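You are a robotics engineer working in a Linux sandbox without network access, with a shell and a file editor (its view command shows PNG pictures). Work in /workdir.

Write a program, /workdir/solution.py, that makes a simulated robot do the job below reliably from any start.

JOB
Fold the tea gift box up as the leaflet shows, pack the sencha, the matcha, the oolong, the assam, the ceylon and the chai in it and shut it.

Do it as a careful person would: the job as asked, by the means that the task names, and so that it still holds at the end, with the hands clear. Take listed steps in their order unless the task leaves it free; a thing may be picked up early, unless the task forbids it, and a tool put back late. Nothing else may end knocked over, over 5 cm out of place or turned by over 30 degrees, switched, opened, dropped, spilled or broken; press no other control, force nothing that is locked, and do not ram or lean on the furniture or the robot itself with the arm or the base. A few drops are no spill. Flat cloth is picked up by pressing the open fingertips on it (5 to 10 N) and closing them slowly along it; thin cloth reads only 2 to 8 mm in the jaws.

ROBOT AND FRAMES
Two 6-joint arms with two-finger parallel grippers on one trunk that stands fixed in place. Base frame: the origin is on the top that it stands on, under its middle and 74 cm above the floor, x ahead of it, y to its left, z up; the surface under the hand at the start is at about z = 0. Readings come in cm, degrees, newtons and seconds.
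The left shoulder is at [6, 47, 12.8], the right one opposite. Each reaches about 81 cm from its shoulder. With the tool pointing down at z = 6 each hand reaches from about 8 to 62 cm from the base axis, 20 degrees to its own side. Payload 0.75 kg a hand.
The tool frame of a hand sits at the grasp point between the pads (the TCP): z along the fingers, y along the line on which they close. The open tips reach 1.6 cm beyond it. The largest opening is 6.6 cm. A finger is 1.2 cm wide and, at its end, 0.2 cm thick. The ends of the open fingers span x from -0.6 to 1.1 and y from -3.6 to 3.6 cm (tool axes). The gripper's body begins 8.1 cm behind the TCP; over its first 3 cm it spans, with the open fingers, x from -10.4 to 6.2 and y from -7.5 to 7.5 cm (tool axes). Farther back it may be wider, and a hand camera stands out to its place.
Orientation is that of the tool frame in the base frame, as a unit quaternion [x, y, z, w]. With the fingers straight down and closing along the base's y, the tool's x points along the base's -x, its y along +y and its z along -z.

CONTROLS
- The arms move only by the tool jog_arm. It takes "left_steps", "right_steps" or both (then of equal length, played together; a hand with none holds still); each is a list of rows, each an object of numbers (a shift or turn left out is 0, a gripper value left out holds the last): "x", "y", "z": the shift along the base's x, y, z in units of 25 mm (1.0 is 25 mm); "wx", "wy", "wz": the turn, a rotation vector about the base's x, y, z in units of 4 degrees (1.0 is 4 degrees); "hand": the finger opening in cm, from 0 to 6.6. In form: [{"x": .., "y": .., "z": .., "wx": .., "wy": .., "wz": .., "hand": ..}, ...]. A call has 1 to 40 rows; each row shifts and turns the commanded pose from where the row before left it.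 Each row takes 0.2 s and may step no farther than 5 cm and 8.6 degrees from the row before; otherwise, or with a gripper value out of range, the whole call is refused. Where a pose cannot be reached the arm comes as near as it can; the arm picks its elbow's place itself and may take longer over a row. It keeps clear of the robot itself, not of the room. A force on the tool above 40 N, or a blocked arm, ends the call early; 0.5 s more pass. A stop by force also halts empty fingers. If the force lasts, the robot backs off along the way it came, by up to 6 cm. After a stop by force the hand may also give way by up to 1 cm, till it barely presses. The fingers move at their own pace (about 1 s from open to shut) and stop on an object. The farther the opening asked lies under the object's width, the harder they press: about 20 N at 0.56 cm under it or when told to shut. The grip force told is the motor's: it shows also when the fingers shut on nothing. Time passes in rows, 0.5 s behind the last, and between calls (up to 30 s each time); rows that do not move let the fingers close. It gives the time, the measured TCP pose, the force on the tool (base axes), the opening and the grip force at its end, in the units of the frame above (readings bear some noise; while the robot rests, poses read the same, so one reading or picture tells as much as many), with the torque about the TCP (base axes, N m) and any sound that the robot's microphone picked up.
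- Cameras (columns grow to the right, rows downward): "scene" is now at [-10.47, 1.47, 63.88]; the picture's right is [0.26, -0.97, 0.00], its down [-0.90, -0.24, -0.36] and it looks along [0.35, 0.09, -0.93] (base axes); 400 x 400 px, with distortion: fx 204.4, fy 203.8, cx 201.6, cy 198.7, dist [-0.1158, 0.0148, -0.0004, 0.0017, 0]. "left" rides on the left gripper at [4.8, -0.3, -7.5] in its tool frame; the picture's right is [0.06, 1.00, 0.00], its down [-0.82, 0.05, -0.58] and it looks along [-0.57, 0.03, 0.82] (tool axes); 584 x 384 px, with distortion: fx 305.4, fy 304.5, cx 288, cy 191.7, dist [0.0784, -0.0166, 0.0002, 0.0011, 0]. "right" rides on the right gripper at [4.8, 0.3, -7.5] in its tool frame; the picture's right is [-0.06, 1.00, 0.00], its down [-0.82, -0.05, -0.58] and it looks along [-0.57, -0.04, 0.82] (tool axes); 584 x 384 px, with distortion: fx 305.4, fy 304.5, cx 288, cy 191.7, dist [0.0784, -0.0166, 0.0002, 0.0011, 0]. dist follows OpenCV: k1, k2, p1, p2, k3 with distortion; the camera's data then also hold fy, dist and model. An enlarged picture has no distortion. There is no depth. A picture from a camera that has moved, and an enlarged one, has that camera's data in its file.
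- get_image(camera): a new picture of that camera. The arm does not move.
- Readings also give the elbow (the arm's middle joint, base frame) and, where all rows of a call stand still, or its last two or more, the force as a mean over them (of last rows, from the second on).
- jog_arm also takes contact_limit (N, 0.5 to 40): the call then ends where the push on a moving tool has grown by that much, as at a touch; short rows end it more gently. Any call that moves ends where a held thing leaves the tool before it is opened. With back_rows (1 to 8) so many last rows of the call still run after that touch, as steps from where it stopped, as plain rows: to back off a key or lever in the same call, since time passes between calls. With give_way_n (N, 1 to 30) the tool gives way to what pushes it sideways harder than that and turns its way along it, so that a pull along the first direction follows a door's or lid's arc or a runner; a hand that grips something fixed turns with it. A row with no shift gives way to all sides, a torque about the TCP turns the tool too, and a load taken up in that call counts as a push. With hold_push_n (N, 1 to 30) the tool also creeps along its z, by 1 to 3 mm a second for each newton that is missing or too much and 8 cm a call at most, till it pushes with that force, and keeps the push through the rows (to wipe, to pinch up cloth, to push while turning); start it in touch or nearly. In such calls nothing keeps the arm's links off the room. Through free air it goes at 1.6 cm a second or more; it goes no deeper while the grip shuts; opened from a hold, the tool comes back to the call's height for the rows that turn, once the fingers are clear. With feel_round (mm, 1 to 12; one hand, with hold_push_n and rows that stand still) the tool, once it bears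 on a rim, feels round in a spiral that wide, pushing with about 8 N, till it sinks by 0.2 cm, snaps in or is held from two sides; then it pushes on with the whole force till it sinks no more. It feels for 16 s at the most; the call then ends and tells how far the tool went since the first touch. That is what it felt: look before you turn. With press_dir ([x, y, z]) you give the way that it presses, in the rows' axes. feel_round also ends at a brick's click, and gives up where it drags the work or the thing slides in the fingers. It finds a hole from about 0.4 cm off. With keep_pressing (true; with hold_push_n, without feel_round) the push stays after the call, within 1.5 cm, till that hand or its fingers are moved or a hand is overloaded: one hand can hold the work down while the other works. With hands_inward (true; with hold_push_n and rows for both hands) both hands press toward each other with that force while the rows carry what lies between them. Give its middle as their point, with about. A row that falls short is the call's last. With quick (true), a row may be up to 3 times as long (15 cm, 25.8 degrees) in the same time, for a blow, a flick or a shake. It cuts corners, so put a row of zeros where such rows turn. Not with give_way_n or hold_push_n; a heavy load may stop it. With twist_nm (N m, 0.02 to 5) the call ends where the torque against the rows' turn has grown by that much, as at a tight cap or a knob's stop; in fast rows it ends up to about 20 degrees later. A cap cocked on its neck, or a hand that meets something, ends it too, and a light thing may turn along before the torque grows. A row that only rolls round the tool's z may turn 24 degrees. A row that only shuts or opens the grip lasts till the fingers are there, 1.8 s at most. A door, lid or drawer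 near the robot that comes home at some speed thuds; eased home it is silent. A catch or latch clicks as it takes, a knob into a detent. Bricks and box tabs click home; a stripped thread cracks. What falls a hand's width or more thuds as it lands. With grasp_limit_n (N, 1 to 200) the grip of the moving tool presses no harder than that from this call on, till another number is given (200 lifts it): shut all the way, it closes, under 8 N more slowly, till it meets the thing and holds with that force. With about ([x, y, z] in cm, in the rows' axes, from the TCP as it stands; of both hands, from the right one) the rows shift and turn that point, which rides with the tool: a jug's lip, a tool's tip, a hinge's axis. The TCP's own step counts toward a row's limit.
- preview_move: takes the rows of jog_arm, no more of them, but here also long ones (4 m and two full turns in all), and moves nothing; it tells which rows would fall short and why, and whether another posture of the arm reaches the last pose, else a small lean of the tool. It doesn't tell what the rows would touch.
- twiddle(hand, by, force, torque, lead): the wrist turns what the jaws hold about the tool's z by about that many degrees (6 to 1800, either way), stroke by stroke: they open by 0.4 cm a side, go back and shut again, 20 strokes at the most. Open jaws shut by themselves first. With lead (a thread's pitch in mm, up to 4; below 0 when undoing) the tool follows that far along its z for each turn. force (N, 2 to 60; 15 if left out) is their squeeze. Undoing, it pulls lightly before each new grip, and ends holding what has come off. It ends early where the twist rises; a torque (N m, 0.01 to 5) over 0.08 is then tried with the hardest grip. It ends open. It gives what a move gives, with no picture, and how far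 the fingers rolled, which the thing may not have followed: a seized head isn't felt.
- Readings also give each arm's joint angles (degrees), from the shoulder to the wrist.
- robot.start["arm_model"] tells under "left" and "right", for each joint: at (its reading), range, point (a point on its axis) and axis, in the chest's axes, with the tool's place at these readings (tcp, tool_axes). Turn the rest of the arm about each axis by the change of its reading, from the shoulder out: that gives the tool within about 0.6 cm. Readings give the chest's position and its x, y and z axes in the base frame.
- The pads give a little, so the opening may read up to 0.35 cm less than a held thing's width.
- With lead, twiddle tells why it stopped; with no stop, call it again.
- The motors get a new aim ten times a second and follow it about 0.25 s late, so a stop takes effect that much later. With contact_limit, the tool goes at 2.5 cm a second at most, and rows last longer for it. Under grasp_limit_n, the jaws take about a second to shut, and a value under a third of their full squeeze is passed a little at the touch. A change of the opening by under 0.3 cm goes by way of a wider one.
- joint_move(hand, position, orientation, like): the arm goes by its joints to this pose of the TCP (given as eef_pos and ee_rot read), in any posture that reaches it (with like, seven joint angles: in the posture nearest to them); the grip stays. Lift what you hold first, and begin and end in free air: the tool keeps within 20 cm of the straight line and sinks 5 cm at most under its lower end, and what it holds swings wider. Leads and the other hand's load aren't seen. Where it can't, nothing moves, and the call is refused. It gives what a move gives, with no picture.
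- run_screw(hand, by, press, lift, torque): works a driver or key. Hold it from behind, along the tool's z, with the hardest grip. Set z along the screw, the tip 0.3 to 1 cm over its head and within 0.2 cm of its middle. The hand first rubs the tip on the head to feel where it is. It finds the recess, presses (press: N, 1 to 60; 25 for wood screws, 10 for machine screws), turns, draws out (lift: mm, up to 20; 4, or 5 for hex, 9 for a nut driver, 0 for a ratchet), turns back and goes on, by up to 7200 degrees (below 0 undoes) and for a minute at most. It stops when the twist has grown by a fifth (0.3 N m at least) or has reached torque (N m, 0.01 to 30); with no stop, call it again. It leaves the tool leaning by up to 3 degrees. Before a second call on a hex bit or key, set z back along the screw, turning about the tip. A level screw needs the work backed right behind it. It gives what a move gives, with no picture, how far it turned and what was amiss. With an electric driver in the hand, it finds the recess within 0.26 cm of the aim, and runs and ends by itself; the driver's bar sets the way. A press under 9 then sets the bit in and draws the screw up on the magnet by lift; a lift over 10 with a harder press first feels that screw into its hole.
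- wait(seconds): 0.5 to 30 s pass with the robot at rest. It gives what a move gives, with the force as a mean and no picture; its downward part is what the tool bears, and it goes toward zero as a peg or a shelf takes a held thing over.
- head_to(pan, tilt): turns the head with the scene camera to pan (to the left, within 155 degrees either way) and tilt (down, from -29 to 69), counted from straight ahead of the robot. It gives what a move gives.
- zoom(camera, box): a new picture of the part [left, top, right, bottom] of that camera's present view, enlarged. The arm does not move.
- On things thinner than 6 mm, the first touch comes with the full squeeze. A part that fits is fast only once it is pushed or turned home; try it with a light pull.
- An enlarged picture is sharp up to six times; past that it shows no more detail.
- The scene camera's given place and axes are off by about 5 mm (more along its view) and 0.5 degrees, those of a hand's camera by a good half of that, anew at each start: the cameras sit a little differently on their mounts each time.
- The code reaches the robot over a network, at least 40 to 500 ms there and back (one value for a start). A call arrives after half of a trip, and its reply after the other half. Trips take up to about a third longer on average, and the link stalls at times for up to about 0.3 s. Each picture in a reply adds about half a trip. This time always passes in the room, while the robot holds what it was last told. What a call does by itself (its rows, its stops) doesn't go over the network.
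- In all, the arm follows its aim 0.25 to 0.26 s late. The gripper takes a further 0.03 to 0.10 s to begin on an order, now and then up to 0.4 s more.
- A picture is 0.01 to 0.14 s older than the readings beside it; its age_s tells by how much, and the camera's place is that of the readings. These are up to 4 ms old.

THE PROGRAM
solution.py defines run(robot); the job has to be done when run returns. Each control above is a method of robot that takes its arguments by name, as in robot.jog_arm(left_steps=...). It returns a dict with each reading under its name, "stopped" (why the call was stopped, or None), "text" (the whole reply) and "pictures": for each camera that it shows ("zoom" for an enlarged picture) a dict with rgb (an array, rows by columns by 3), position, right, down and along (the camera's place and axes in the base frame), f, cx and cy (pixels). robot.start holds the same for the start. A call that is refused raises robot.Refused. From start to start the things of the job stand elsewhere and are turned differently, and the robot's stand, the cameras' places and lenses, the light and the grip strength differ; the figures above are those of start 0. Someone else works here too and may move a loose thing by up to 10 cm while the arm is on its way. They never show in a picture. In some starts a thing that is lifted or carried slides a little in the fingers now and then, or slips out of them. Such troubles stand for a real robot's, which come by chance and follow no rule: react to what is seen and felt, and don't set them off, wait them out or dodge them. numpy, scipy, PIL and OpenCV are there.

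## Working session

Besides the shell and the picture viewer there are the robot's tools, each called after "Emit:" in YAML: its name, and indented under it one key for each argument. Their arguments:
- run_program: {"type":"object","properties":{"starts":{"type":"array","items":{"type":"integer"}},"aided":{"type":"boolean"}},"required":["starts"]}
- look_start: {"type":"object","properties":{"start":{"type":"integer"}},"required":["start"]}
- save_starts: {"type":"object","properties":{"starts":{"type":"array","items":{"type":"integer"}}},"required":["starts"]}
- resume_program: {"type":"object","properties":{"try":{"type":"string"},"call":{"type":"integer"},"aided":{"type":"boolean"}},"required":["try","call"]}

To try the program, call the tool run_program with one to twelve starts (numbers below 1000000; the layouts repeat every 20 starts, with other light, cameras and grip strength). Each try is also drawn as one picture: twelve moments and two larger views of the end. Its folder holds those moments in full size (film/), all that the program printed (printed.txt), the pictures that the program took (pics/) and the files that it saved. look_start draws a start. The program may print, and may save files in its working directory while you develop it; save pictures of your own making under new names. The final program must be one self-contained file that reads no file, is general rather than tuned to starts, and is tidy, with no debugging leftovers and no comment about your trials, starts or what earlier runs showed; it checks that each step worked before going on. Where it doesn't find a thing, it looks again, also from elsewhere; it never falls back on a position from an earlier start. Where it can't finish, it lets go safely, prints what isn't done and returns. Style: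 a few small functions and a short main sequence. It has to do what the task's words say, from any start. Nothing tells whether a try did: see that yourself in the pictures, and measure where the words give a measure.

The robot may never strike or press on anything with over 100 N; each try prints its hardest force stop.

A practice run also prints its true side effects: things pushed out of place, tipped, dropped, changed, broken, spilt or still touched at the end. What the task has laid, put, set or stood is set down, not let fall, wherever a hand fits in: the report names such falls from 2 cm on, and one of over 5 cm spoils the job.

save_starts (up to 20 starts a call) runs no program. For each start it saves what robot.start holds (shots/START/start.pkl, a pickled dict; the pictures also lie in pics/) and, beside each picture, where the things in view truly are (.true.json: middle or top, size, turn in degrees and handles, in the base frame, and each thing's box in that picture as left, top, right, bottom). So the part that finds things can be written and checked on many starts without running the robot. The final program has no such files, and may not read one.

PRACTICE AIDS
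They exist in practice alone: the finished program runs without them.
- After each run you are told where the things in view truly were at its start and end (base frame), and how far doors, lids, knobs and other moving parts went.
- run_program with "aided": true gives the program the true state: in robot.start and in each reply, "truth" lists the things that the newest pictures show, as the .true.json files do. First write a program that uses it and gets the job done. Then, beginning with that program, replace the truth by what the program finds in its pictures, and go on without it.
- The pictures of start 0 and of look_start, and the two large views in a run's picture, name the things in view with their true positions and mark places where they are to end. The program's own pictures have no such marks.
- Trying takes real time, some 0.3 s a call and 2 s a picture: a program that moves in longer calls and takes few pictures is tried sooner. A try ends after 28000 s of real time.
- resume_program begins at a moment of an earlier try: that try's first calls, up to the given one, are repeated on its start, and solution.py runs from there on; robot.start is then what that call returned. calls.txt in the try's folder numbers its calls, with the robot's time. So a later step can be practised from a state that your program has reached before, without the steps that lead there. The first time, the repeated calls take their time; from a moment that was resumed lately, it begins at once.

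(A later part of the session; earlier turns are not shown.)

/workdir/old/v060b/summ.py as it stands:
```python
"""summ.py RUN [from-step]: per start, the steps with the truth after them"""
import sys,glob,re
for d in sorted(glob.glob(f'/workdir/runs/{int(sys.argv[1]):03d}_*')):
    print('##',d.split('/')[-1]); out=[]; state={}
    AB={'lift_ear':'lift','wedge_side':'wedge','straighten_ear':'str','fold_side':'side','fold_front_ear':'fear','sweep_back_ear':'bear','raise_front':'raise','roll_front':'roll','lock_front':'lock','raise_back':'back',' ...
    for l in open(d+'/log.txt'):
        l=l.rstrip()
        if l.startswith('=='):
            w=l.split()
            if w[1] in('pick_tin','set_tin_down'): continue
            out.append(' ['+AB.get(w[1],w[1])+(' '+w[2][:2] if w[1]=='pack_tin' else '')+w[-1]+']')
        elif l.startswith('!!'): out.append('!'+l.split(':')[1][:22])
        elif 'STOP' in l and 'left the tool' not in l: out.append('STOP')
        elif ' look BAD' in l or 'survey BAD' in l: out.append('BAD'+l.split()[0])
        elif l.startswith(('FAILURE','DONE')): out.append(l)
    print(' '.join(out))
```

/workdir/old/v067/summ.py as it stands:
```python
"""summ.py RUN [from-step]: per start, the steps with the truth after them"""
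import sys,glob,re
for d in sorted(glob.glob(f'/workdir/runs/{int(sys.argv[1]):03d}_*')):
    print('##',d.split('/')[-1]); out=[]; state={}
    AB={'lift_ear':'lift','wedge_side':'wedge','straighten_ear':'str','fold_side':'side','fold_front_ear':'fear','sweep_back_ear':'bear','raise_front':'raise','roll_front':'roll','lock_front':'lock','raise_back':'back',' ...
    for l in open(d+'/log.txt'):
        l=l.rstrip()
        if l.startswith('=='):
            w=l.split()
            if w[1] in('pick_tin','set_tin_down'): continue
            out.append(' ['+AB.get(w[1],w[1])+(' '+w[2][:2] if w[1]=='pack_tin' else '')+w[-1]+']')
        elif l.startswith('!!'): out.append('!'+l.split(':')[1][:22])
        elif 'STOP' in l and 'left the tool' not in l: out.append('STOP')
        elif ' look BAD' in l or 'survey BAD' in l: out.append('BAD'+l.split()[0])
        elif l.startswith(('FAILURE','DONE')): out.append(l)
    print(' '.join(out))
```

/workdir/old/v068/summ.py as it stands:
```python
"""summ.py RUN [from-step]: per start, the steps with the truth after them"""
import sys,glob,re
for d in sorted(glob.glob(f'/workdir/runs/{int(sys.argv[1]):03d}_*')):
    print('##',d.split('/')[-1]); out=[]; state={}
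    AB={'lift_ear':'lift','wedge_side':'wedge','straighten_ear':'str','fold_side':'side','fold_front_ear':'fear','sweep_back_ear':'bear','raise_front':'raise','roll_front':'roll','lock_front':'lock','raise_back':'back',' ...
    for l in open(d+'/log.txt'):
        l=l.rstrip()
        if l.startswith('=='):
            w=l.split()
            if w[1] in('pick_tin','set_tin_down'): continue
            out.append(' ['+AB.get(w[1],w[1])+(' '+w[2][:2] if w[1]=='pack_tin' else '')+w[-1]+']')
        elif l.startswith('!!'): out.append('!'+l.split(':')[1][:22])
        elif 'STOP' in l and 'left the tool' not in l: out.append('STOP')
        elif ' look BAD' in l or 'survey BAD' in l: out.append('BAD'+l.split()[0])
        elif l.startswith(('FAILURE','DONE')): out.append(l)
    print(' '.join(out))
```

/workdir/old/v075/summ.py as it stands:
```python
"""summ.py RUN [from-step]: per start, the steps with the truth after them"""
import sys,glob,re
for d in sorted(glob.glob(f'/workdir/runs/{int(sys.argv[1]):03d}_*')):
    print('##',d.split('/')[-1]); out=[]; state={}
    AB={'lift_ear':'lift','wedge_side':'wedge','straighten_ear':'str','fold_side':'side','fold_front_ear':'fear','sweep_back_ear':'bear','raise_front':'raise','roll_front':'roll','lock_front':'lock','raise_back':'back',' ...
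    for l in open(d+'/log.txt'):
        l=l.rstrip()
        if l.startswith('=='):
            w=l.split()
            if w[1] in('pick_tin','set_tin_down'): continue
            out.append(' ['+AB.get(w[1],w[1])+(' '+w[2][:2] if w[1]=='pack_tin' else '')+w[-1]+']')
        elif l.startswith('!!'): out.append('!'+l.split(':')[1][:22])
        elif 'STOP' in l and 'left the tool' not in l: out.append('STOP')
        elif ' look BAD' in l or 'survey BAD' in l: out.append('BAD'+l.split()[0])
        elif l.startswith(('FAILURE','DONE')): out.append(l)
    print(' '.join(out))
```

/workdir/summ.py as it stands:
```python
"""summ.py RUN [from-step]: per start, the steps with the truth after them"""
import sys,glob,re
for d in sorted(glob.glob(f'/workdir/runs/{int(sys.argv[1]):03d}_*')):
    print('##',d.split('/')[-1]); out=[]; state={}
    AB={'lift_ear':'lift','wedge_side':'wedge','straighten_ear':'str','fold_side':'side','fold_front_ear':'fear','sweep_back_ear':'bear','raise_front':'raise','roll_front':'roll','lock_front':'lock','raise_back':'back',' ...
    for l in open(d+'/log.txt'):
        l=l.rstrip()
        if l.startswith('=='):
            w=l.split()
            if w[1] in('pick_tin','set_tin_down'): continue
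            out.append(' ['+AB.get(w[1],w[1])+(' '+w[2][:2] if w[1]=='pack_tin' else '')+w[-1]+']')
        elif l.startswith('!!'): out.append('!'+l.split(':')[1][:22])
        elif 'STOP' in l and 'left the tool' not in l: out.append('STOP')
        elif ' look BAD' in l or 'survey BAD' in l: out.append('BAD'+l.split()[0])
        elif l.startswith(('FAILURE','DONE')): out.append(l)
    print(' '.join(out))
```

```bash
cd /workdir && python3 summ.py 86
```

```text
## 086_start142
 [wedge#11]  [lift#11]  [str#24]  [side#28]  [seesaw#37]  [side#49]  [fear#60]  [fear#69]  [raise#78]  [roll#90]  [lock#97]  [bear#109]  [bear#116]  [bear#123]  [back#127]  [flap#139]  [wing#149]  [wing#159]  [tin se#172]  [tin ma#189]  [tin oo#206]  [tin as#221]  [tin ce#234]  [tin ch#249]  [shut#264]  [peek#292] DONE
## 086_start143
 [wedge#11]  [lift#11]  [str#25]  [side#29]  [seesaw#37]  [side#50]  [fear#61]  [fear#70]  [raise#80]  [roll#93]  [lock#101]  [bear#114]  [bear#121]  [back#128]  [flap#140]  [wing#151]  [wing#161]  [wing#172]  [wing#183] BAD#194 FAILURE the left wing panel won't fold
## 086_start144
 [wedge#11]  [lift#11]  [str#25]  [side#29]  [seesaw#36]  [side#48]  [fear#59]  [fear#68]  [raise#78]  [roll#91]  [lock#100]  [bear#113]  [bear#119]  [back#126]  [flap#138]  [wing#147]  [wing#155]  [tin se#166]  [tin ma#183]  [tin oo#198]  [tin as#213]  [tin ce#228]  [tin ch#241]  [shut#256]  [peek#284] DONE
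## 086_start145
 [wedge#11]  [lift#11]  [str#25]  [side#29]  [seesaw#37]  [side#49]  [fear#60]  [fear#69]  [raise#78]  [roll#90]  [lock#97]  [bear#110]  [bear#116]  [back#123]  [flap#135]  [wing#144]  [wing#154]  [tin se#167]  [tin ma#184]  [tin oo#199]  [tin as#214]  [tin ce#227]  [tin ch#242]  [shut#257]  [peek#285] DONE
## 086_start146
 [wedge#11]  [lift#11]  [str#25]  [side#29]  [seesaw#36]  [side#48]  [fear#58]  [fear#67]  [raise#76]  [roll#91]  [lock#99]  [bear#112]  [bear#118]  [back#125]  [flap#137]  [wing#147]  [wing#157]  [wing#168]  [wing#178] FAILURE the left wing panel won't fold
## 086_start147
 [wedge#11]  [lift#11]  [str#25]  [side#29]  [seesaw#37]  [side#49]  [fear#58]  [fear#67]  [raise#76]  [roll#90]  [lock#97]  [bear#110]  [bear#117]  [back#123]  [flap#133]  [wing#142]  [wing#152]  [tin se#166]  [tin ma#183]  [tin oo#198]  [tin as#213]  [tin ce#228]  [tin ch#243]  [tin as#258]  [shut#272]  [peek#300] DONE
## 086_start148
 [wedge#11]  [lift#11]  [lift#19] BAD#32  [str#32]  [side#36]  [seesaw#43]  [side#55]  [fear#66]  [fear#75]  [raise#84]  [roll#96]  [lock#103]  [bear#116]  [bear#122]  [back#129]  [flap#141]  [wing#152]  [wing#163]  [tin se#175]  [tin ma#190]  [tin oo#205]  [tin as#220]  [tin ce#235]  [tin ch#250]  [shut#265] ! a move was stopped  [back_off#284] ! a move was stopped FAILURE a move was stopped
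## 086_start149
 [wedge#11]  [lift#11]  [str#25]  [side#29]  [seesaw#36]  [side#48]  [fear#59]  [fear#68]  [raise#77]  [roll#89]  [lock#97]  [bear#110]  [bear#116]  [back#123]  [flap#135]  [wing#145]  [wing#154]  [tin se#168]  [tin ma#182]  [tin oo#195]  [tin as#210]  [tin ce#225]  [tin ch#240]  [shut#255]  [peek#282] DONE
## 086_start150
 [wedge#11]  [lift#11]  [lift#19]  [lift#26] ! the left back ear pan  [back_off#33]  [wedge#39]  [lift#39]  [str#52]  [side#56]  [seesaw#65]  [side#77]  [fear#88]  [fear#98]  [raise#107]  [roll#122] BAD#126 STOP ! a move was stopped  [back_off#128]  [roll#134] STOP ! a move was stopped  [back_off#140] BAD#146  [roll#146] STOP ! a move was stopped  [back_off#152] BAD#158 FAILURE the front panel won't fold
## 086_start151
 [wedge#11]  [lift#11]  [str#25]  [side#29]  [seesaw#38]  [side#50]  [fear#61]  [fear#70]  [raise#79]  [roll#93]  [lock#101]  [bear#114]  [bear#120]  [back#126]  [flap#138]  [wing#147]  [wing#155]  [tin se#168]  [tin ma#183]  [tin oo#198]  [tin as#213]  [tin ce#228]  [tin ch#243]  [shut#258]  [peek#284] DONE
## 086_start152
 [wedge#11]  [lift#11]  [str#25]  [side#29]  [seesaw#36]  [side#48]  [fear#59]  [fear#68]  [raise#77]  [roll#90]  [lock#98]  [bear#111]  [bear#118]  [back#125]  [flap#137]  [wing#146]  [wing#155]  [tin se#168]  [tin ma#185]  [tin oo#201]  [tin as#216]  [tin ce#231]  [tin ch#246]  [shut#261]  [peek#289] DONE
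## 086_start153
 [wedge#11]  [lift#11]  [str#24]  [side#28]  [seesaw#37]  [side#49]  [fear#60]  [fear#69]  [raise#78]  [roll#90]  [lock#97]  [bear#110]  [bear#116]  [back#123]  [flap#135]  [wing#144]  [wing#154]  [tin se#166]  [tin ma#181]  [tin oo#196]  [tin as#211]  [tin ce#226]  [tin ch#241]  [shut#256]  [peek#284] DONE
```

```bash
cd /workdir; for s in 143 146; do echo "#### $s"; awk '/== fold_flap/{f=1} f' runs/086_start$s/log.txt | cut -c1-210; done
```

```text
#### 143
== fold_flap left #140
#141 356s  r 1.2,-2.7,0.3 e 0.2,-0.1,0.0 F 1,6,15 | 
#142 356s  r 1.2,-2.7,0.3 e 0.2,-0.1,0.0 F -0,4,18 | 
#143 360s  l 21.5,3.7,10.7 e -0.0,-0.3,-0.4 F 1,-1,2 w4.8 | 
#144 361s  l 21.2,3.8,10.5 e -0.3,-0.2,-0.6 F -3,1,1 w0.2 | yaw=-6 flap=28 back=33
#145 365s  l 23.2,4.0,1.9 e 0.2,0.0,-0.2 F 8,-7,-0 w0.2 | yaw=-5 flap=98 back=2
#146 368s  r 13.0,-6.4,0.4 e 0.4,-0.2,0.1 F -0,2,15 | lid=2 back=10
#147 369s  r 13.0,-6.4,0.4 e 0.4,-0.2,0.1 F 2,2,17 | 
#148 374s  l 20.8,4.2,2.5 e 0.9,0.2,0.1 F -1,3,3 w3.2 | x=13.5 y=10.2 yaw=-4 flap=117 lid=0 back=12
#149 376s  l 22.2,4.1,6.9 e 0.3,0.1,-0.0 F -7,5,-1 w3.2 | flap=65
#150 379s  l 7.6,24.0,12.4 e -0.1,-0.4,0.4 F 5,-2,0 w3.2 | r 13.6,-33.6,12.5 e 0.3,-0.2,0.5 F 4,4,-0 | x=13.0 y=9.8 yaw=-5 back=14
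#151 look  | off  | unseen flap=68
== fold_wing right #151
#152 384s  r 16.4,-11.9,1.5 e 0.2,-0.1,-0.2 F 1,1,2 w3.2 | 
#153 384s  r 16.3,-12.1,1.2 e 0.1,-0.2,-0.4 F 3,2,2 w3.2 | 
#154 385s  r 16.3,-12.1,1.2 e 0.1,-0.2,-0.4 F -0,-1,2 w3.2 | 
#155 387s  r 16.3,-9.3,2.1 e 0.1,0.1,0.5 F -5,-5,1 w3.2 | yaw=-4
#156 390s  l 13.3,3.1,0.5 e 0.3,-0.2,0.2 F 2,-1,19 | yaw=-5 RW=22 lid=2
#157 393s  r 16.9,-6.5,3.6 e 0.8,-0.5,0.1 F -4,-12,-2 w3.2 | x=13.4 y=9.3 yaw=-2 RW=92 lid=0
#158 398s  r 16.3,-3.6,1.7 e 0.3,0.1,0.3 F 3,2,5 w3.2 | RW=161
#159 400s  r 17.3,-5.7,5.8 e -0.0,0.1,-0.1 F 4,7,-3 w3.2 | RW=90
#160 403s  l 8.4,25.0,12.0 e -0.2,0.1,0.0 F 4,-1,0 | r 13.4,-32.8,13.1 e 0.0,0.1,1.1 F 4,4,1 w3.2 | x=12.8 y=9.6 back=16
#161 look  | off RW=-2 | unseen 
== fold_wing left #161
#162 407s  l 15.9,11.6,1.6 e -0.3,-0.2,-0.0 F 1,-0,4 w3.2 | 
#163 408s  l 16.0,11.6,1.6 e -0.2,-0.2,-0.0 F -2,1,8 w3.1 | 
#164 409s  l 16.0,11.6,1.6 e -0.2,-0.2,-0.0 F -3,0,6 w3.1 | 
#165 410s  l 16.8,9.6,1.6 e 0.6,0.2,-0.1 F -3,1,2 w3.2 | yaw=-4
#166 414s  r 12.6,-3.4,0.3 e -0.4,-0.1,0.0 F 1,4,9 | LW=5 lid=2
#167 415s  r 12.7,-3.4,0.3 e -0.3,-0.1,-0.0 F 2,6,15 | y=9.4 yaw=-5 LW=8 lid=1
#168 418s  l 16.7,6.3,3.3 e 0.6,0.2,-0.1 F -3,3,1 w3.2 | LW=1
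#169 423s  l 16.5,4.1,0.8 e 0.5,0.3,-0.5 F 3,-1,8 w3.2 | 
#170 425s  l 17.9,6.4,5.5 e 0.6,0.5,-0.4 F 1,-1,-3 w3.2 | 
#171 428s  l 10.3,25.0,12.3 e 0.3,0.3,0.3 F 5,-1,0 w3.2 | r 12.0,-33.1,13.1 e 0.0,0.1,1.1 F 5,5,1 | x=12.5 y=9.0
#172 look  | off yaw=1 | unseen 
== fold_wing left #172
#173 432s  l 16.8,11.9,1.7 e 0.6,0.0,0.0 F 0,-0,2 w3.2 | 
#174 433s  l 16.6,11.8,1.5 e 0.4,0.0,-0.1 F 2,-0,1 w3.2 | 
#175 434s  l 16.4,11.8,1.4 e 0.2,-0.0,-0.2 F 2,-1,0 w3.2 | 
#176 435s  l 16.5,9.5,1.9 e 0.3,0.1,0.3 F -4,2,2 w3.2 | 
#177 439s  r 12.6,-3.3,0.4 e -0.4,0.0,0.1 F 1,3,9 | y=8.8 yaw=-6 LW=7 lid=4
#178 440s  r 12.6,-3.4,0.3 e -0.4,-0.1,0.0 F 2,7,16 | LW=10
#179 443s  l 16.3,6.4,3.5 e 0.2,0.4,0.0 F -4,4,0 w3.2 | LW=0 lid=0
#180 448s  l 16.1,4.1,0.8 e 0.1,0.3,-0.5 F 2,-2,6 w3.2 | 
#181 450s  l 17.5,6.4,5.5 e 0.3,0.6,-0.4 F -0,-1,-4 w3.2 | 
#182 453s  l 8.7,25.8,12.2 e -0.5,0.1,0.2 F 4,-2,1 w3.2 | r 13.6,-32.1,13.0 e 0.0,0.0,1.0 F 3,5,-0 | x=12.3 y=8.3
#183 look  | off y=0.4 yaw=-1 LW=-6 | unseen 
== fold_wing left #183
#184 457s  l 16.0,11.9,1.6 e -0.2,0.1,-0.1 F 1,0,2 w3.2 | 
#185 458s  l 16.0,11.9,1.5 e -0.2,0.1,-0.2 F -2,1,1 w3.2 | 
#186 459s  l 15.9,11.9,1.5 e -0.3,0.0,-0.1 F -5,2,2 w3.2 | 
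#187 460s  l 16.8,9.5,1.7 e 0.6,0.0,0.1 F -3,3,2 w3.2 | x=12.6 yaw=-9 RBE=93
#188 464s  r 12.5,-3.5,0.2 e -0.5,-0.2,-0.1 F 1,1,9 | 
#189 465s  r 12.5,-3.5,0.2 e -0.5,-0.2,-0.1 F 1,6,15 | 
#190 468s  l 16.6,6.2,3.6 e 0.6,0.2,0.1 F -4,3,0 w3.2 | 
#191 473s  l 16.3,4.2,0.8 e 0.3,0.4,-0.5 F 3,-1,8 w3.2 | 
#192 475s  l 17.8,6.3,5.8 e 0.5,0.4,-0.1 F 1,-2,-4 w3.2 | 
#193 478s  l 8.3,26.7,12.5 e -0.1,0.3,0.5 F 4,-1,-0 w3.2 | r 15.3,-31.0,12.8 e 0.1,0.2,0.8 F 3,4,-0 | y=8.0
#194 look BAD  | off yaw=-1 LW=-12 | unseen back=23
FAILURE the left wing panel won't fold
#### 146
== fold_flap left #137
#138 354s  r 1.0,-2.5,0.4 e -0.0,0.1,0.1 F 1,6,17 | 
#139 358s  l 21.7,3.7,10.5 e 0.2,-0.3,-0.5 F 2,-0,2 w4.7 | 
#140 359s  l 21.5,3.7,10.2 e 0.0,-0.3,-0.8 F 5,-2,3 w0.2 | flap=30 back=32
#141 362s  l 23.3,4.1,1.8 e 0.2,0.1,-0.2 F 8,-6,-0 w0.2 | yaw=-5 flap=98 back=2
#142 366s  r 12.9,-6.2,0.4 e 0.3,-0.0,0.1 F 1,3,14 | x=14.2 lid=2 back=10
#143 367s  r 12.9,-6.2,0.4 e 0.3,-0.0,0.1 F 1,3,17 | 
#144 372s  l 20.8,4.5,2.5 e 0.9,0.5,0.1 F -1,4,2 w3.2 | y=10.2 yaw=-4 flap=116 lid=0
#145 374s  l 22.1,4.2,6.6 e 0.2,0.2,-0.3 F -7,5,-2 w3.2 | flap=65
#146 377s  l 7.7,24.7,12.1 e 0.0,-0.0,0.1 F 4,-2,0 w3.2 | r 13.2,-33.0,12.6 e 0.0,0.0,0.6 F 4,4,-0 | x=13.7 y=9.9 yaw=-5 back=13
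#147 look  | off  | unseen flap=67
== fold_wing right #147
#148 381s  r 16.0,-11.6,1.4 e -0.2,0.2,-0.2 F 1,1,2 w3.2 | 
#149 382s  r 16.0,-11.7,1.3 e -0.2,0.1,-0.3 F 0,2,0 w3.2 | 
#150 383s  r 16.0,-11.8,1.2 e -0.2,0.1,-0.4 F 3,5,3 w3.1 | 
#151 384s  r 16.6,-9.5,1.9 e 0.4,-0.0,0.3 F -3,-5,1 w3.2 | 
#152 388s  l 13.2,3.2,0.4 e 0.2,-0.1,0.1 F 1,-1,19 | x=13.9 yaw=-4 RW=16 lid=3
#153 391s  r 17.3,-6.7,3.4 e 1.3,-0.7,-0.1 F -4,-13,-2 w3.3 | x=14.3 y=9.3 yaw=-1 RW=78 lid=1
#154 396s  r 16.9,-3.8,1.4 e 0.9,-0.1,-0.0 F 0,-1,6 w3.2 | RW=165
#155 397s  r 17.8,-6.0,5.2 e 0.5,-0.4,-0.7 F 1,3,-4 w3.2 | RW=93
#156 400s  l 8.7,25.3,11.9 e 0.1,0.1,-0.1 F 5,-2,-0 | r 13.8,-32.6,12.8 e 0.5,0.0,0.8 F 3,3,-1 w3.2 | x=13.9 back=15
#157 look  | off  | unseen 
== fold_wing left #157
#158 404s  l 16.3,11.6,1.5 e 0.1,-0.2,-0.1 F 0,1,3 w3.2 | 
#159 405s  l 16.2,11.7,1.4 e -0.0,-0.2,-0.3 F 1,0,1 w3.2 | 
#160 406s  l 16.2,11.8,1.4 e -0.0,-0.1,-0.2 F -0,0,1 w3.2 | 
#161 407s  l 16.5,9.5,1.7 e 0.3,0.1,0.1 F -4,3,2 w3.2 | 
#162 411s  r 13.0,-3.4,0.4 e -0.0,-0.1,0.1 F 1,1,12 | yaw=-2 LW=10
#163 412s  r 13.0,-3.4,0.3 e -0.0,-0.1,0.0 F 2,4,16 | LW=12
#164 415s  l 16.3,6.4,3.3 e 0.3,0.3,-0.2 F -4,3,1 w3.2 | LW=0
#165 420s  l 16.1,4.5,0.8 e 0.1,0.6,-0.5 F 2,-1,5 w3.2 | 
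#166 422s  l 17.5,6.5,5.6 e 0.3,0.7,-0.3 F 0,0,-4 w3.2 | 
#167 425s  l 9.8,25.2,12.0 e -0.4,0.3,0.0 F 5,-2,0 w3.2 | r 11.3,-33.1,12.7 e 0.4,-0.1,0.7 F 5,4,1 | x=13.5 y=8.8 back=17
#168 look  | off LW=-7 | unseen 
== fold_wing left #168
#169 429s  l 16.2,12.0,1.8 e -0.0,0.1,0.1 F 1,1,1 w3.2 | 
#170 430s  l 16.1,12.0,1.5 e -0.1,0.1,-0.1 F -2,2,3 w3.2 | 
#171 431s  l 16.5,9.3,1.8 e 0.3,-0.1,0.1 F -4,2,3 w3.2 | yaw=-4
#172 435s  r 13.2,-3.5,0.4 e 0.2,-0.2,0.1 F 1,2,11 | y=8.6 LW=10
#173 436s  r 13.2,-3.5,0.3 e 0.2,-0.2,-0.0 F 2,5,18 | yaw=-5 LW=13
#174 439s  l 16.5,6.1,3.4 e 0.4,0.1,-0.0 F -4,3,1 w3.2 | yaw=-4 LW=0
#175 444s  l 16.2,4.3,0.8 e 0.2,0.4,-0.6 F 1,-1,7 w3.2 | 
#176 446s  l 17.6,6.2,5.7 e 0.3,0.4,-0.2 F 0,-0,-3 w3.2 | 
#177 449s  l 9.7,25.8,12.4 e -0.2,-0.1,0.4 F 4,-3,1 w3.2 | r 12.6,-32.3,12.8 e 0.4,-0.2,0.8 F 5,5,-1 | x=12.9 y=8.2 yaw=-5
#178 look  | off y=0.1 LW=-4 | unseen back=16
== fold_wing left #178
#179 453s  l 16.4,11.9,1.7 e 0.2,0.0,0.1 F -1,0,2 w3.2 | 
#180 455s  l 16.5,9.4,1.8 e 0.3,-0.0,0.1 F -5,2,2 w3.2 | yaw=-6
#181 459s  r 13.1,-3.5,0.4 e 0.1,-0.2,0.1 F 1,3,12 | y=7.9 LW=9
#182 460s  r 13.1,-3.5,0.3 e 0.1,-0.2,-0.0 F 2,2,17 | LW=12
#183 463s  l 16.3,6.2,3.4 e 0.3,0.1,-0.1 F -4,3,1 w3.2 | LW=0
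#184 468s  l 16.1,4.2,0.8 e 0.1,0.4,-0.6 F 4,-2,8 w3.2 | 
#185 469s  l 17.4,6.2,5.6 e 0.2,0.4,-0.3 F -1,-0,-4 w3.2 | 
#186 473s  l 9.1,26.8,12.3 e -0.2,0.0,0.3 F 5,-2,-0 w3.2 | r 14.0,-31.0,12.6 e 0.2,-0.0,0.6 F 3,5,0 | x=12.7 y=7.5
#187 look  | off LW=-3 | unseen back=16
FAILURE the left wing panel won't fold
```

```bash
cd /workdir && awk '/== shut_lid/{f=1} f' runs/086_start148/log.txt | cut -c1-400; echo; awk '/== raise_front/{f=1} f' runs/086_start150/log.txt | cut -c1-230
```

```text
== shut_lid left #265
#266 558s  l -5.7,4.0,6.3 e 0.1,0.5,0.0 F 2,4,1 | r 17.8,-9.9,0.7 e -0.0,0.1,-0.1 F 2,0,2 | 
#267 558s  l -5.7,3.8,6.3 e 0.1,0.3,-0.0 F 1,2,1 | 
#268 559s  l -5.7,3.6,6.3 e 0.1,0.1,-0.1 F 1,4,2 | 
#269 561s  l -6.0,3.4,5.0 e -0.2,-0.1,-0.1 F 0,-1,12 | 
#270 568s  r 0.4,-6.1,9.5 e 0.4,-0.1,-0.2 F 1,-7,0 | y=7.4 yaw=-1 flap=60 lid=56
#271 573s  r 5.4,-1.7,5.2 e 0.7,-0.2,-0.0 F -3,-7,3 w6.0 | back=91 lid=54 flap=50
#272 573s astride l -6.1,3.5,4.9 e -0.3,-0.0,-0.2 F -2,-1,13 | r 5.4,-1.7,5.2 e 0.7,-0.2,-0.0 F -3,-7,3 w6.0 | 
#273 575s  l -10.3,4.1,10.2 e -0.2,-0.1,0.2 F -0,-1,-4 | yaw=-2
#274 578s  l -2.7,-0.8,12.5 e 0.4,-0.3,0.6 F -1,0,3 w6.0 | 
#275 579s  l -2.7,-0.8,12.3 e 0.5,-0.3,0.4 F 1,-0,2 w6.0 | 
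#276 580s  l -3.0,-0.7,12.0 e 0.2,-0.2,0.1 F -0,1,0 w6.0 | 
#277 582s  l -5.0,-0.6,8.8 e -0.1,-0.1,0.1 F -0,0,4 w6.0 | lid=64
#278 582s before flap l -5.0,-0.6,8.8 e -0.1,-0.1,0.1 F -0,0,4 w6.0 | r 5.3,-1.7,5.2 e 0.5,-0.2,-0.0 F -2,-4,2 w6.0 | 
#279 585s  l -3.7,-0.7,8.4 e -0.8,-0.2,0.2 F -2,1,4 w2.6 | yaw=-3 flap=88 back=85 RBE=89 lid=74
#280 586s  l -3.8,-0.7,8.4 e -0.9,-0.2,0.2 F -4,-0,4 w2.6 | flap=92
#281 587s  l -3.6,-0.7,8.4 e -0.7,-0.2,0.2 F -3,1,3 w2.6 | x=12.7 flap=95
#282 588s  l -3.3,-0.6,8.3 e -0.4,-0.1,0.1 F -2,2,3 w2.4 | x=12.9 yaw=-4 flap=103 lid=73
#283 588s squeezed l -3.3,-0.6,8.3 e -0.4,-0.1,0.1 F -2,2,3 w2.4 | r 5.6,-1.8,5.1 e 1.1,-0.3,-0.1 F -0,-4,1 w6.0 | 
  TEXT ["left hand out of reach, approached as far as the arm can: row 3 (row 3: the arm would meet the robot's body; short by 0.6 cm and 3.0 degrees)"]
#284 590s  l -3.2,-0.4,7.3 e 0.0,0.0,0.0 F -2,-0,3 w2.9 | yaw=-5 flap=107 lid=75
!! shut_lid left: a move was stopped
== back_off left #284
  TEXT ["left hand out of reach, approached as far as the arm can: row 1 (row 1: the arm would meet the robot's body; short by 1.0 cm and 2.0 degrees)"]
#285 591s  l -3.0,-0.4,7.3 e 0.0,0.0,0.0 F -2,-1,3 w4.9 | flap=97
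#286 593s  r 10.4,-4.2,8.4 e -0.5,0.4,-1.3 F 0,1,-3 | x=14.2 y=7.2 yaw=-6 flap=64 lid=72
  TEXT ["left hand out of reach, approached as far as the arm can: row 1 (row 1: the arm would meet the robot's body; short by 3.0 cm and 2.0 degrees)"]
#287 594s  l -2.7,-0.3,7.2 e 0.0,0.0,0.0 F -0,0,1 w4.9 | r 10.4,-4.2,8.4 e 0.0,0.0,0.0 F 0,-0,-4 | 
!! back_off left: a move was stopped
FAILURE a move was stopped

== raise_front left #107
#108 283s  r 0.1,-8.7,2.3 e 0.1,-0.0,-0.1 F 0,-4,2 w3.6 | l 5.5,19.7,12.0 e 0.1,0.1,-0.0 F -5,0,-2 w2.6 | x=14.1 y=16.3 yaw=-15
#109 284s  r 0.1,-8.5,2.4 e 0.1,0.1,-0.1 F -1,1,4 w0.2 | 
#110 288s  r 0.1,-8.3,5.7 e 0.1,-0.1,-0.3 F 0,2,-4 w0.2 | l -17.2,1.3,2.6 e -0.3,-0.2,-0.0 F -1,-1,3 w3.2 | RS=69
#111 290s  l -17.2,1.3,2.6 e -0.3,-0.2,-0.1 F -0,0,2 w3.2 | 
#112 291s  l -17.1,1.4,2.6 e -0.2,-0.1,-0.1 F -1,1,1 w3.2 | 
#113 293s  l -13.9,1.5,1.2 e 0.1,0.0,-0.3 F -2,-3,-1 w3.2 | 
#114 295s  r 0.1,-8.5,2.7 e 0.1,0.1,0.2 F 0,2,2 w0.2 | RS=77 front=3
#115 298s  r 0.2,-9.6,6.5 e 0.2,0.0,-0.3 F -0,1,-5 w2.6 | 
#116 301s  r 8.6,-4.0,0.5 e 0.1,0.0,0.2 F 1,6,14 | back=1
#117 302s  r 8.5,-4.0,0.4 e 0.0,-0.0,0.1 F 0,6,19 | 
#118 307s  l -5.4,0.7,6.9 e -0.0,-0.1,0.1 F -3,5,2 w3.2 | inner=5 rim=6 front=81 LFE=87 RFE=86
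#119 310s  l -6.8,0.9,4.9 e 0.0,0.1,0.1 F 1,-5,2 w0.2 | inner=2 rim=3 front=83
#120 318s  l -8.9,1.1,11.3 e 0.3,0.3,0.1 F -1,-1,-4 w2.6 | inner=31 rim=1 RS=71 LFE=81
#121 322s  l 5.3,20.0,12.3 e -0.2,0.3,0.3 F -4,0,-1 w2.6 | LS=76 RFE=78
#122 look  | off  | unseen front=40 rim=37
== roll_front left #122
#123 327s  r 3.5,-8.7,2.6 e -0.0,-0.1,0.1 F -0,-1,3 w3.6 | l 5.1,20.4,12.3 e -0.1,0.3,0.3 F -4,0,-1 w2.6 | y=15.7 front=44
#124 328s  r 3.4,-8.7,2.3 e -0.1,-0.1,-0.2 F -1,-6,3 w0.2 | RS=78
#125 330s  r 3.6,-8.2,2.6 e 0.1,-0.1,0.1 F -1,-10,-1 w0.2 | RS=90 back=-1 RFE=86 front=43
#126 look BAD  | off x=-0.5 y=0.3 front=-3 rim=36 | unseen 
  STOP stopped in row 12 (left hand): the force on the tool passed its limit at 47 N (the readings are from after the stop); the commanded pose is now the me
#128 344s  l -4.5,4.2,2.9 e 0.0,0.0,0.0 F -0,-0,0 w4.1 | LFE=91 inner=108 rim=14 front=91 LS=83
!! roll_front left: a move was stopped
== back_off left #128
#129 346s  l -4.2,6.3,10.4 e 0.3,-0.1,0.3 F 0,-0,-3 w6.1 | x=14.3 LFE=81 inner=58 RFE=88 LS=79 rim=3
#130 348s  r 6.7,-7.6,10.2 e 0.4,0.2,0.7 F 0,1,-4 w3.2 | RS=78 front=49
#131 352s  l 5.8,20.3,12.3 e 0.2,-0.1,0.3 F -4,-0,-2 w6.1 | r 20.9,-35.1,13.7 e 0.2,0.5,1.7 F 3,5,0 w3.2 | 
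#134 look  | off  | unseen front=43
== roll_front left #134
#135 361s  r 3.6,-8.0,2.5 e 0.1,0.1,-0.0 F 0,2,2 w3.6 | l 5.0,20.8,12.1 e 0.2,0.2,0.1 F -0,-0,-0 w6.1 | RFE=78
#136 362s  r 3.5,-8.0,2.4 e 0.0,0.1,-0.1 F -0,2,5 w0.2 | x=14.1 y=15.4 RS=89 RFE=86
#137 364s  r 3.5,-8.0,2.4 e 0.0,0.1,-0.1 F 1,3,4 w0.2 | 
#138 look  | off front=-6 | unseen rim=37
  STOP stopped in row 5 (left hand): the force on the tool passed its limit at 54 N (the readings are from after the stop); the commanded pose is now the mea
#140 376s  l -4.4,4.5,5.3 e 0.0,0.0,0.0 F -2,4,1 w4.1 | inner=71 LFE=89 rim=6 front=89 LS=77
!! roll_front left: a move was stopped
== back_off left #140
#141 378s  l -6.5,5.0,12.7 e 0.0,-0.1,0.2 F -0,-1,-4 w6.1 | yaw=-16 inner=58 LFE=81 rim=3
#142 380s  r 6.3,-7.5,9.9 e 0.2,0.3,0.5 F 0,2,-4 w3.2 | yaw=-15 RS=78 front=50
#143 384s  l 4.9,20.7,12.2 e 0.0,-0.2,0.2 F -4,-0,-2 w6.1 | r 20.5,-34.7,13.3 e 0.2,0.3,1.3 F 4,5,2 w3.2 | 
#146 look BAD  | off yaw=-1 front=-10 | unseen 
== roll_front left #146
#147 392s  r 3.6,-8.1,2.5 e 0.1,0.0,0.0 F -0,2,2 w3.6 | l 4.7,20.8,12.0 e -0.1,-0.1,0.0 F -4,1,-2 w6.1 | RFE=78
#148 394s  r 3.5,-8.1,2.5 e -0.0,0.0,-0.0 F 0,4,5 w0.2 | y=15.1 yaw=-16 RS=90 RFE=86 front=48
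#149 396s  r 3.5,-8.1,2.5 e -0.0,0.0,-0.0 F 0,3,6 w0.2 | 
#150 look  | off x=-0.1 front=-8 | unseen rim=44
  STOP stopped in row 5 (left hand): the force on the tool passed its limit at 51 N (the readings are from after the stop); the commanded pose is now the mea
#152 408s  l -4.2,4.4,5.3 e 0.0,0.0,0.0 F -0,2,8 w4.2 | inner=72 LFE=91 rim=5 front=89
!! roll_front left: a move was stopped
== back_off left #152
#153 410s  l -6.3,4.9,12.7 e -0.1,-0.1,0.2 F 1,-0,-3 w6.2 | inner=58 LFE=81 rim=4
#154 413s  r 6.4,-7.5,10.0 e 0.2,0.4,0.5 F -1,1,-4 w3.2 | RS=78 front=50
#155 416s  l 4.8,21.1,12.2 e 0.1,-0.1,0.2 F -4,0,-2 w6.2 | r 20.9,-34.4,13.3 e -0.0,0.1,1.3 F 3,4,1 w3.2 | 
#158 look BAD  | off front=-10 | unseen 
FAILURE the front panel won't fold
```

```bash
cd /workdir && for d in runs/086_start*/ runs/083_start*/ runs/077_start*/; do echo -n "${d:5:12} "; awk '/== fold_wing left/{f++} /== pack_tin/{f=9} f==1' $d/log.txt | grep -E '^#' | awk '{ if ($0 ~ /F/) print }' | grep -B1 -A3 -m1 ' r 1[23]\.' | sed -e 's/^#[0-9]* [0-9]*s *//' -e 's/w3.[12]//' | cut -c1-95 | head -3 | tr '\n' ';' | tr -s ' '; echo; done | cut -c1-260
```

```text
086_start142 l 16.5,9.3,1.7 e 0.3,-0.1,0.1 F -3,2,2 | yaw=-3;r 13.1,-3.4,0.4 e 0.1,-0.1,0.1 F 2,4,18 | x=13.4 LW=13;l 16.8,6.7,3.3 e 0.8,0.6,-0.2 F -5,8,2 | x=13.6 y=9.7 yaw=-4 LW=82;
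086_start143 l 16.8,9.6,1.6 e 0.6,0.2,-0.1 F -3,1,2 | yaw=-4;r 12.6,-3.4,0.3 e -0.4,-0.1,0.0 F 1,4,9 | LW=5 lid=2;r 12.7,-3.4,0.3 e -0.3,-0.1,-0.0 F 2,6,15 | y=9.4 yaw=-5 LW=8 lid=1;
086_start144 l 16.4,9.4,1.6 e 0.2,-0.1,-0.0 F -6,2,1 | ;r 13.0,-3.2,0.4 e -0.0,0.1,0.1 F 1,4,16 | x=13.7 LW=12 lid=7;l 16.8,6.9,3.0 e 0.7,0.9,-0.5 F -3,7,-2 w3.3 | yaw=-4 LW=75 lid=0;
086_start145 l 16.6,9.3,1.8 e 0.4,-0.2,0.2 F -3,3,2 | yaw=-3;r 13.1,-3.4,0.7 e 0.1,-0.1,0.4 F 1,2,20 | x=13.8 LW=13 lid=3;l 16.8,6.8,3.1 e 0.8,0.8,-0.4 F -3,8,1 | y=10.8 LW=80 lid=0 LBE=93;
086_start146 l 16.5,9.5,1.7 e 0.3,0.1,0.1 F -4,3,2 | ;r 13.0,-3.4,0.4 e -0.0,-0.1,0.1 F 1,1,12 | yaw=-2 LW=10;r 13.0,-3.4,0.3 e -0.0,-0.1,0.0 F 2,4,16 | LW=12;
086_start147 l 16.3,9.5,1.6 e 0.0,0.1,-0.0 F -4,3,2 | yaw=-4;r 13.0,-3.2,0.4 e -0.0,0.1,0.1 F 0,1,16 | LW=13 lid=2;r 13.0,-3.2,0.3 e 0.0,0.1,0.0 F 3,6,20 | x=13.2;
086_start148 l 16.5,9.3,1.7 e 0.3,-0.1,0.1 F -4,3,2 | yaw=-2 lid=-0;r 12.9,-3.2,0.4 e -0.1,0.1,0.1 F 2,3,14 | x=13.0 LW=12 lid=4;r 12.9,-3.3,0.3 e -0.1,0.0,0.0 F 0,0,17 | ;
086_start149 l 16.7,9.5,1.7 e 0.5,0.1,0.1 F -4,2,1 | ;r 12.8,-3.3,0.4 e -0.2,-0.0,0.1 F 3,6,14 | y=9.6 LW=9 lid=6;r 12.8,-3.4,0.3 e -0.2,-0.1,0.0 F 3,6,17 | ;
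086_start150 
086_start151 l 16.5,9.5,1.6 e 0.3,0.0,0.0 F -3,3,2 | ;r 13.2,-3.2,0.5 e 0.2,0.1,0.2 F 3,5,15 | LW=12;r 13.2,-3.3,0.4 e 0.2,0.0,0.1 F -0,1,17 | yaw=-3 LW=14;
086_start152 l 16.5,9.5,1.8 e 0.3,0.1,0.1 F -4,2,1 | ;r 13.0,-3.1,0.7 e 0.0,0.2,0.4 F 2,5,17 | x=13.7 LW=14 lid=5;l 16.8,7.2,3.0 e 0.7,1.1,-0.5 F -4,7,-2 w3.3 | y=9.9 yaw=-4 LW=75 lid=1;
086_start153 l 16.4,9.4,1.6 e 0.2,-0.1,0.0 F -4,3,2 | yaw=-3;r 13.0,-3.5,0.5 e -0.0,-0.2,0.2 F 3,4,16 | LW=11;r 13.0,-3.5,0.4 e -0.0,-0.2,0.1 F 2,3,18 | LW=13;
083_start112 l 16.7,9.5,2.0 e 0.5,0.1,0.3 F -5,1,2 | yaw=-4;r 13.0,-3.3,0.5 e -0.0,0.0,0.2 F 1,5,17 | x=14.0 LW=12;l 16.3,3.8,1.2 e 0.3,-0.0,-0.1 F -0,0,6 | LW=170;
083_start122 
083_start123 l 16.6,9.4,1.8 e 0.4,-0.0,0.2 F -4,2,1 | ;r 13.5,-3.3,0.5 e 0.5,0.0,0.2 F 3,6,15 | LW=12;r 13.4,-3.4,0.4 e 0.4,-0.1,0.1 F 2,3,16 | LW=14;
083_start124 l 16.4,9.4,1.6 e 0.2,-0.1,-0.1 F -4,2,2 | ;r 12.9,-3.4,0.4 e -0.1,-0.1,0.1 F 2,4,15 | x=13.2 LW=12 lid=6;r 12.9,-3.4,0.3 e -0.1,-0.1,0.0 F 2,5,20 | ;
083_start125 l 16.4,9.3,1.6 e 0.2,-0.1,-0.0 F -4,2,2 | ;r 12.9,-3.2,0.6 e -0.1,0.1,0.3 F -0,3,17 | x=13.1 LW=13 lid=7 back=16;l 15.9,3.6,0.9 e -0.1,-0.2,-0.4 F 1,-1,5 | yaw=-3 LW=170 lid=0;
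083_start126 
083_start127 l 16.4,9.4,1.7 e 0.2,-0.1,0.1 F -4,2,2 | yaw=-5;r 13.0,-3.3,0.5 e -0.0,-0.0,0.2 F 0,-0,16 | x=13.1 LW=13 lid=5;l 16.0,3.9,1.3 e -0.0,0.0,-0.1 F -6,6,13 | LW=172 lid=0;
083_start128 l 16.5,9.4,2.0 e 0.3,-0.0,0.4 F -4,2,1 | yaw=-4;r 13.3,-3.5,0.6 e 0.3,-0.2,0.3 F 1,3,18 | x=13.1 yaw=-3 LW=13;l 16.0,3.8,1.3 e 0.0,-0.0,-0.1 F -2,-0,5 | LW=168;
083_start129 
083_start130 l 16.5,9.3,1.8 e 0.3,-0.1,0.1 F -4,2,2 | y=9.3 yaw=-5;r 13.0,-3.2,0.4 e -0.0,0.1,0.1 F 2,4,14 | x=13.0 LW=12 lid=7;r 13.0,-3.2,0.3 e -0.0,0.1,0.0 F 2,4,18 | ;
083_start132 l 16.5,9.3,1.8 e 0.3,-0.2,0.2 F -5,2,2 | yaw=-5;r 12.7,-3.0,0.6 e -0.3,0.3,0.3 F -1,0,16 | x=14.1 yaw=-6 LW=11 lid=7;r 12.7,-3.0,0.6 e -0.3,0.3,0.3 F 1,3,19 | ;
083_start133 l 16.4,9.4,1.7 e 0.2,-0.1,0.1 F -4,3,2 | yaw=-4;r 13.1,-3.4,0.6 e 0.1,-0.1,0.3 F 0,2,16 | LW=12;l 15.8,3.7,1.1 e -0.2,-0.1,-0.2 F -3,3,12 | y=9.2 yaw=-3 LW=172;
077_start112 
077_start113 l 16.5,9.5,1.6 e 0.3,0.0,0.0 F -3,3,2 | yaw=-3;r 12.9,-3.2,0.5 e -0.1,0.1,0.2 F 1,6,14 | x=12.6 LW=12 lid=3;r 12.9,-3.2,0.4 e -0.1,0.1,0.1 F 3,7,18 | ;
077_start114 l 16.3,9.3,1.5 e 0.1,-0.1,-0.1 F -4,3,2 | yaw=-3;r 13.0,-3.2,0.3 e -0.0,0.1,-0.0 F -1,0,16 | x=13.2 LW=12;r 13.0,-3.2,0.3 e -0.0,0.1,-0.0 F 0,4,17 | ;
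077_start115 l 16.6,9.4,1.9 e 0.4,-0.0,0.2 F -4,3,2 | ;r 13.0,-3.1,0.6 e 0.0,0.2,0.3 F 2,4,18 | x=12.7 LW=13 lid=4;l 16.5,4.2,1.2 e 0.5,0.3,-0.2 F 3,0,5 | x=12.9 y=10.6 yaw=-4 LW=162 lid=0;
077_start116 l 16.5,9.4,1.9 e 0.3,-0.0,0.3 F -3,4,3 | yaw=-1;r 13.0,-3.0,0.3 e 0.0,0.3,0.0 F 3,6,14 | LW=12 lid=3;r 13.0,-3.1,0.3 e 0.0,0.2,-0.0 F 2,6,18 | LW=14 LBE=93;
077_start117 l 16.6,9.3,1.8 e 0.4,-0.1,0.1 F -4,2,1 | ;r 13.0,-3.2,0.6 e 0.0,0.1,0.3 F 3,5,17 | x=14.0 LW=12 lid=5;l 16.8,4.3,1.1 e 0.8,0.5,-0.3 F 1,1,8 | x=14.2 y=9.8 yaw=-4 LW=172 lid=0;
077_start118 l 16.3,9.4,1.6 e 0.1,-0.1,-0.1 F -4,2,2 | yaw=-2;r 13.2,-3.4,0.3 e 0.2,-0.1,0.0 F 0,1,15 | LW=12;r 13.2,-3.5,0.3 e 0.2,-0.2,-0.0 F -0,1,18 | yaw=-3 LW=15;
077_start119 l 16.7,9.5,1.8 e 0.5,0.0,0.2 F -4,3,2 | yaw=-1;r 12.9,-3.4,0.4 e -0.1,-0.1,0.1 F 2,7,13 | x=14.2 yaw=-2 LW=10 lid=5;r 12.9,-3.5,0.4 e -0.1,-0.2,0.1 F 3,5,17 | LW=11;
077_start120 l 16.4,9.4,1.6 e 0.2,0.0,0.0 F -3,3,2 | yaw=-4;r 13.0,-3.4,0.4 e 0.0,-0.1,0.1 F 3,4,15 | LW=13;r 13.0,-3.4,0.4 e 0.0,-0.1,0.1 F 3,5,17 | ;
077_start121 l 16.5,9.3,1.7 e 0.3,-0.1,0.1 F -4,2,3 | yaw=-3;r 13.1,-3.3,0.5 e 0.1,0.0,0.2 F 4,8,17 | LW=13 lid=3;l 16.4,3.9,1.1 e 0.4,0.1,-0.2 F 3,-1,6 | LW=171 lid=0;
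077_start131 l 16.4,9.3,1.6 e 0.2,-0.1,-0.0 F -4,2,2 | ;r 12.8,-3.1,0.6 e -0.2,0.2,0.3 F 1,6,13 | yaw=-4 LW=10 lid=3;r 12.8,-3.2,0.5 e -0.2,0.1,0.2 F 1,5,15 | LW=13;
077_start135 l 16.3,9.4,1.5 e 0.1,-0.0,-0.1 F -4,2,2 | yaw=-4;r 12.9,-3.2,0.5 e -0.1,0.1,0.2 F 2,6,15 | LW=10 lid=3;r 12.9,-3.2,0.5 e -0.1,0.1,0.2 F 1,5,16 | ;
```

```bash
cd /workdir && cat ps.py; ls runs/086_start146/ runs/086_start146/pics | tail -22; ls runs/086_start146/film; grep -n 'cal ' runs/086_start146/log.txt runs/086_start143/log.txt | cut -c1-150; sed -n '158,168p' runs/086_start146/calls.txt | cut -c1-200
```

```text
import glob,cv2,numpy as np,sys
def sheet(ps,out='/tmp/m0.png',k=4,S=380):
    T=[]
    for p in ps:
        im=cv2.imread(p); h,w=im.shape[:2]; f=S/max(h,w); im=cv2.resize(im,None,fx=f,fy=f,interpolation=cv2.INTER_AREA if f<1 else cv2.INTER_CUBIC); im=np.pad(im,((0,S-im.shape[0]),(0,S-im.shape[1]),(0,0)))
        im=(255*np.clip(im/np.percentile(im,99),0,1)**.7).astype(np.uint8); cv2.putText(im,p.split('start')[1].replace('/pics/',' '),(4,18),0,.55,(0,255,255),2); T.append(im)
    while len(T)%k: T.append(T[0]*0)
    cv2.imwrite(out,np.vstack([np.hstack(T[i:i+k]) for i in range(0,len(T),k)]))
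def pics(run,start):
    return sorted(glob.glob(f'/workdir/runs/{run:03d}_start{start}/pics/*.png'),key=lambda p:int(p.split('/')[-1].split('_')[0]))
123_zoom.json
123_zoom.png
131_zoom.json
131_zoom.png
143_zoom.json
143_zoom.png
150_zoom.json
150_zoom.png
158_zoom.json
158_zoom.png
172_zoom.json
172_zoom.png
183_zoom.json
183_zoom.png
194_zoom.json
194_zoom.png
206_zoom.json
206_zoom.png
217_zoom.json
217_zoom.png
227_zoom.json
227_zoom.png
00_0s.png
01_23s.png
02_43s.png
03_69s.png
04_98s.png
05_129s.png
06_160s.png
07_201s.png
08_256s.png
09_330s.png
10_396s.png
11_473s.png
runs/086_start146/log.txt:3:#4 cal left shift 0.3,-0.6,-0.3,1.4,-2.8,-2.4 stray -0.0,0.0,-0.0,0.1,-0.1,0.0
runs/086_start146/log.txt:4:#5 cal right shift 0.1,-0.3,-0.3,-1.0,-0.3,-1.7 stray -0.0,0.0,-0.0,-0.0,-0.0,-0.0
runs/086_start146/log.txt:6:#7 cal left shift -0.1,-0.1,0.1,-0.1,0.4,-0.1 stray -0.0,-0.0,0.0,-0.1,0.1,-0.0
runs/086_start146/log.txt:7:#8 cal right shift -0.1,0.0,0.1,-0.3,0.2,0.3 stray -0.0,-0.0,0.0,-0.1,0.1,0.1
runs/086_start146/log.txt:9:#10 cal left shift 0.0,0.0,-0.0,0.2,-0.1,0.0 stray 0.0,0.0,-0.0,0.1,-0.0,-0.0
runs/086_start146/log.txt:10:#11 cal right shift 0.1,-0.0,0.0,0.2,0.4,-0.1 stray 0.0,-0.0,0.0,0.1,0.3,-0.0
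runs/086_start146/log.txt:15:#14 cal left shift -0.1,0.1,0.0,-0.0,-0.0,-0.0 stray -0.1,0.0,0.0,0.0,-0.0,-0.0
runs/086_start146/log.txt:22:#21 cal left shift -0.0,0.0,-0.1,0.3,-0.0,-0.1 stray -0.1,0.0,-0.0,0.1,-0.0,-0.1
runs/086_start143/log.txt:3:#4 cal left shift 0.5,0.4,-0.2,0.8,1.8,-1.0 stray 0.0,0.0,-0.0,0.0,0.1,-0.0
runs/086_start143/log.txt:4:#5 cal right shift 0.4,0.4,-0.2,0.7,1.6,-6.1 stray -0.0,0.0,-0.0,0.0,-0.1,-0.1
runs/086_start143/log.txt:6:#7 cal left shift -0.1,-0.1,0.2,-0.2,0.3,-0.1 stray -0.0,-0.0,0.0,-0.1,0.1,-0.0
runs/086_start143/log.txt:7:#8 cal right shift -0.1,0.0,0.1,-0.4,0.4,0.1 stray -0.0,-0.0,0.0,-0.1,0.2,0.0
runs/086_start143/log.txt:9:#10 cal left shift 0.1,0.0,-0.0,-0.2,0.0,0.1 stray 0.0,0.0,0.0,-0.1,0.1,0.0
runs/086_start143/log.txt:10:#11 cal right shift 0.0,-0.0,0.0,0.2,0.2,-0.0 stray -0.0,-0.0,0.0,0.1,0.3,-0.0
runs/086_start143/log.txt:15:#14 cal left shift -0.1,0.1,0.0,0.1,-0.1,0.1 stray -0.1,0.0,0.0,-0.0,0.0,0.1
runs/086_start143/log.txt:22:#21 cal left shift -0.1,-0.0,0.0,0.2,0.0,-0.2 stray -0.1,0.0,0.0,0.1,0.1,-0.1
158 404.1 s jog_arm
159 405.0 s jog_arm
160 405.9 s jog_arm
161 407.2 s jog_arm
162 411.2 s jog_arm
163 412.1 s jog_arm
164 415.0 s jog_arm
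165 420.2 s jog_arm
166 421.9 s jog_arm
167 425.0 s jog_arm
168 425.2 s zoom
```

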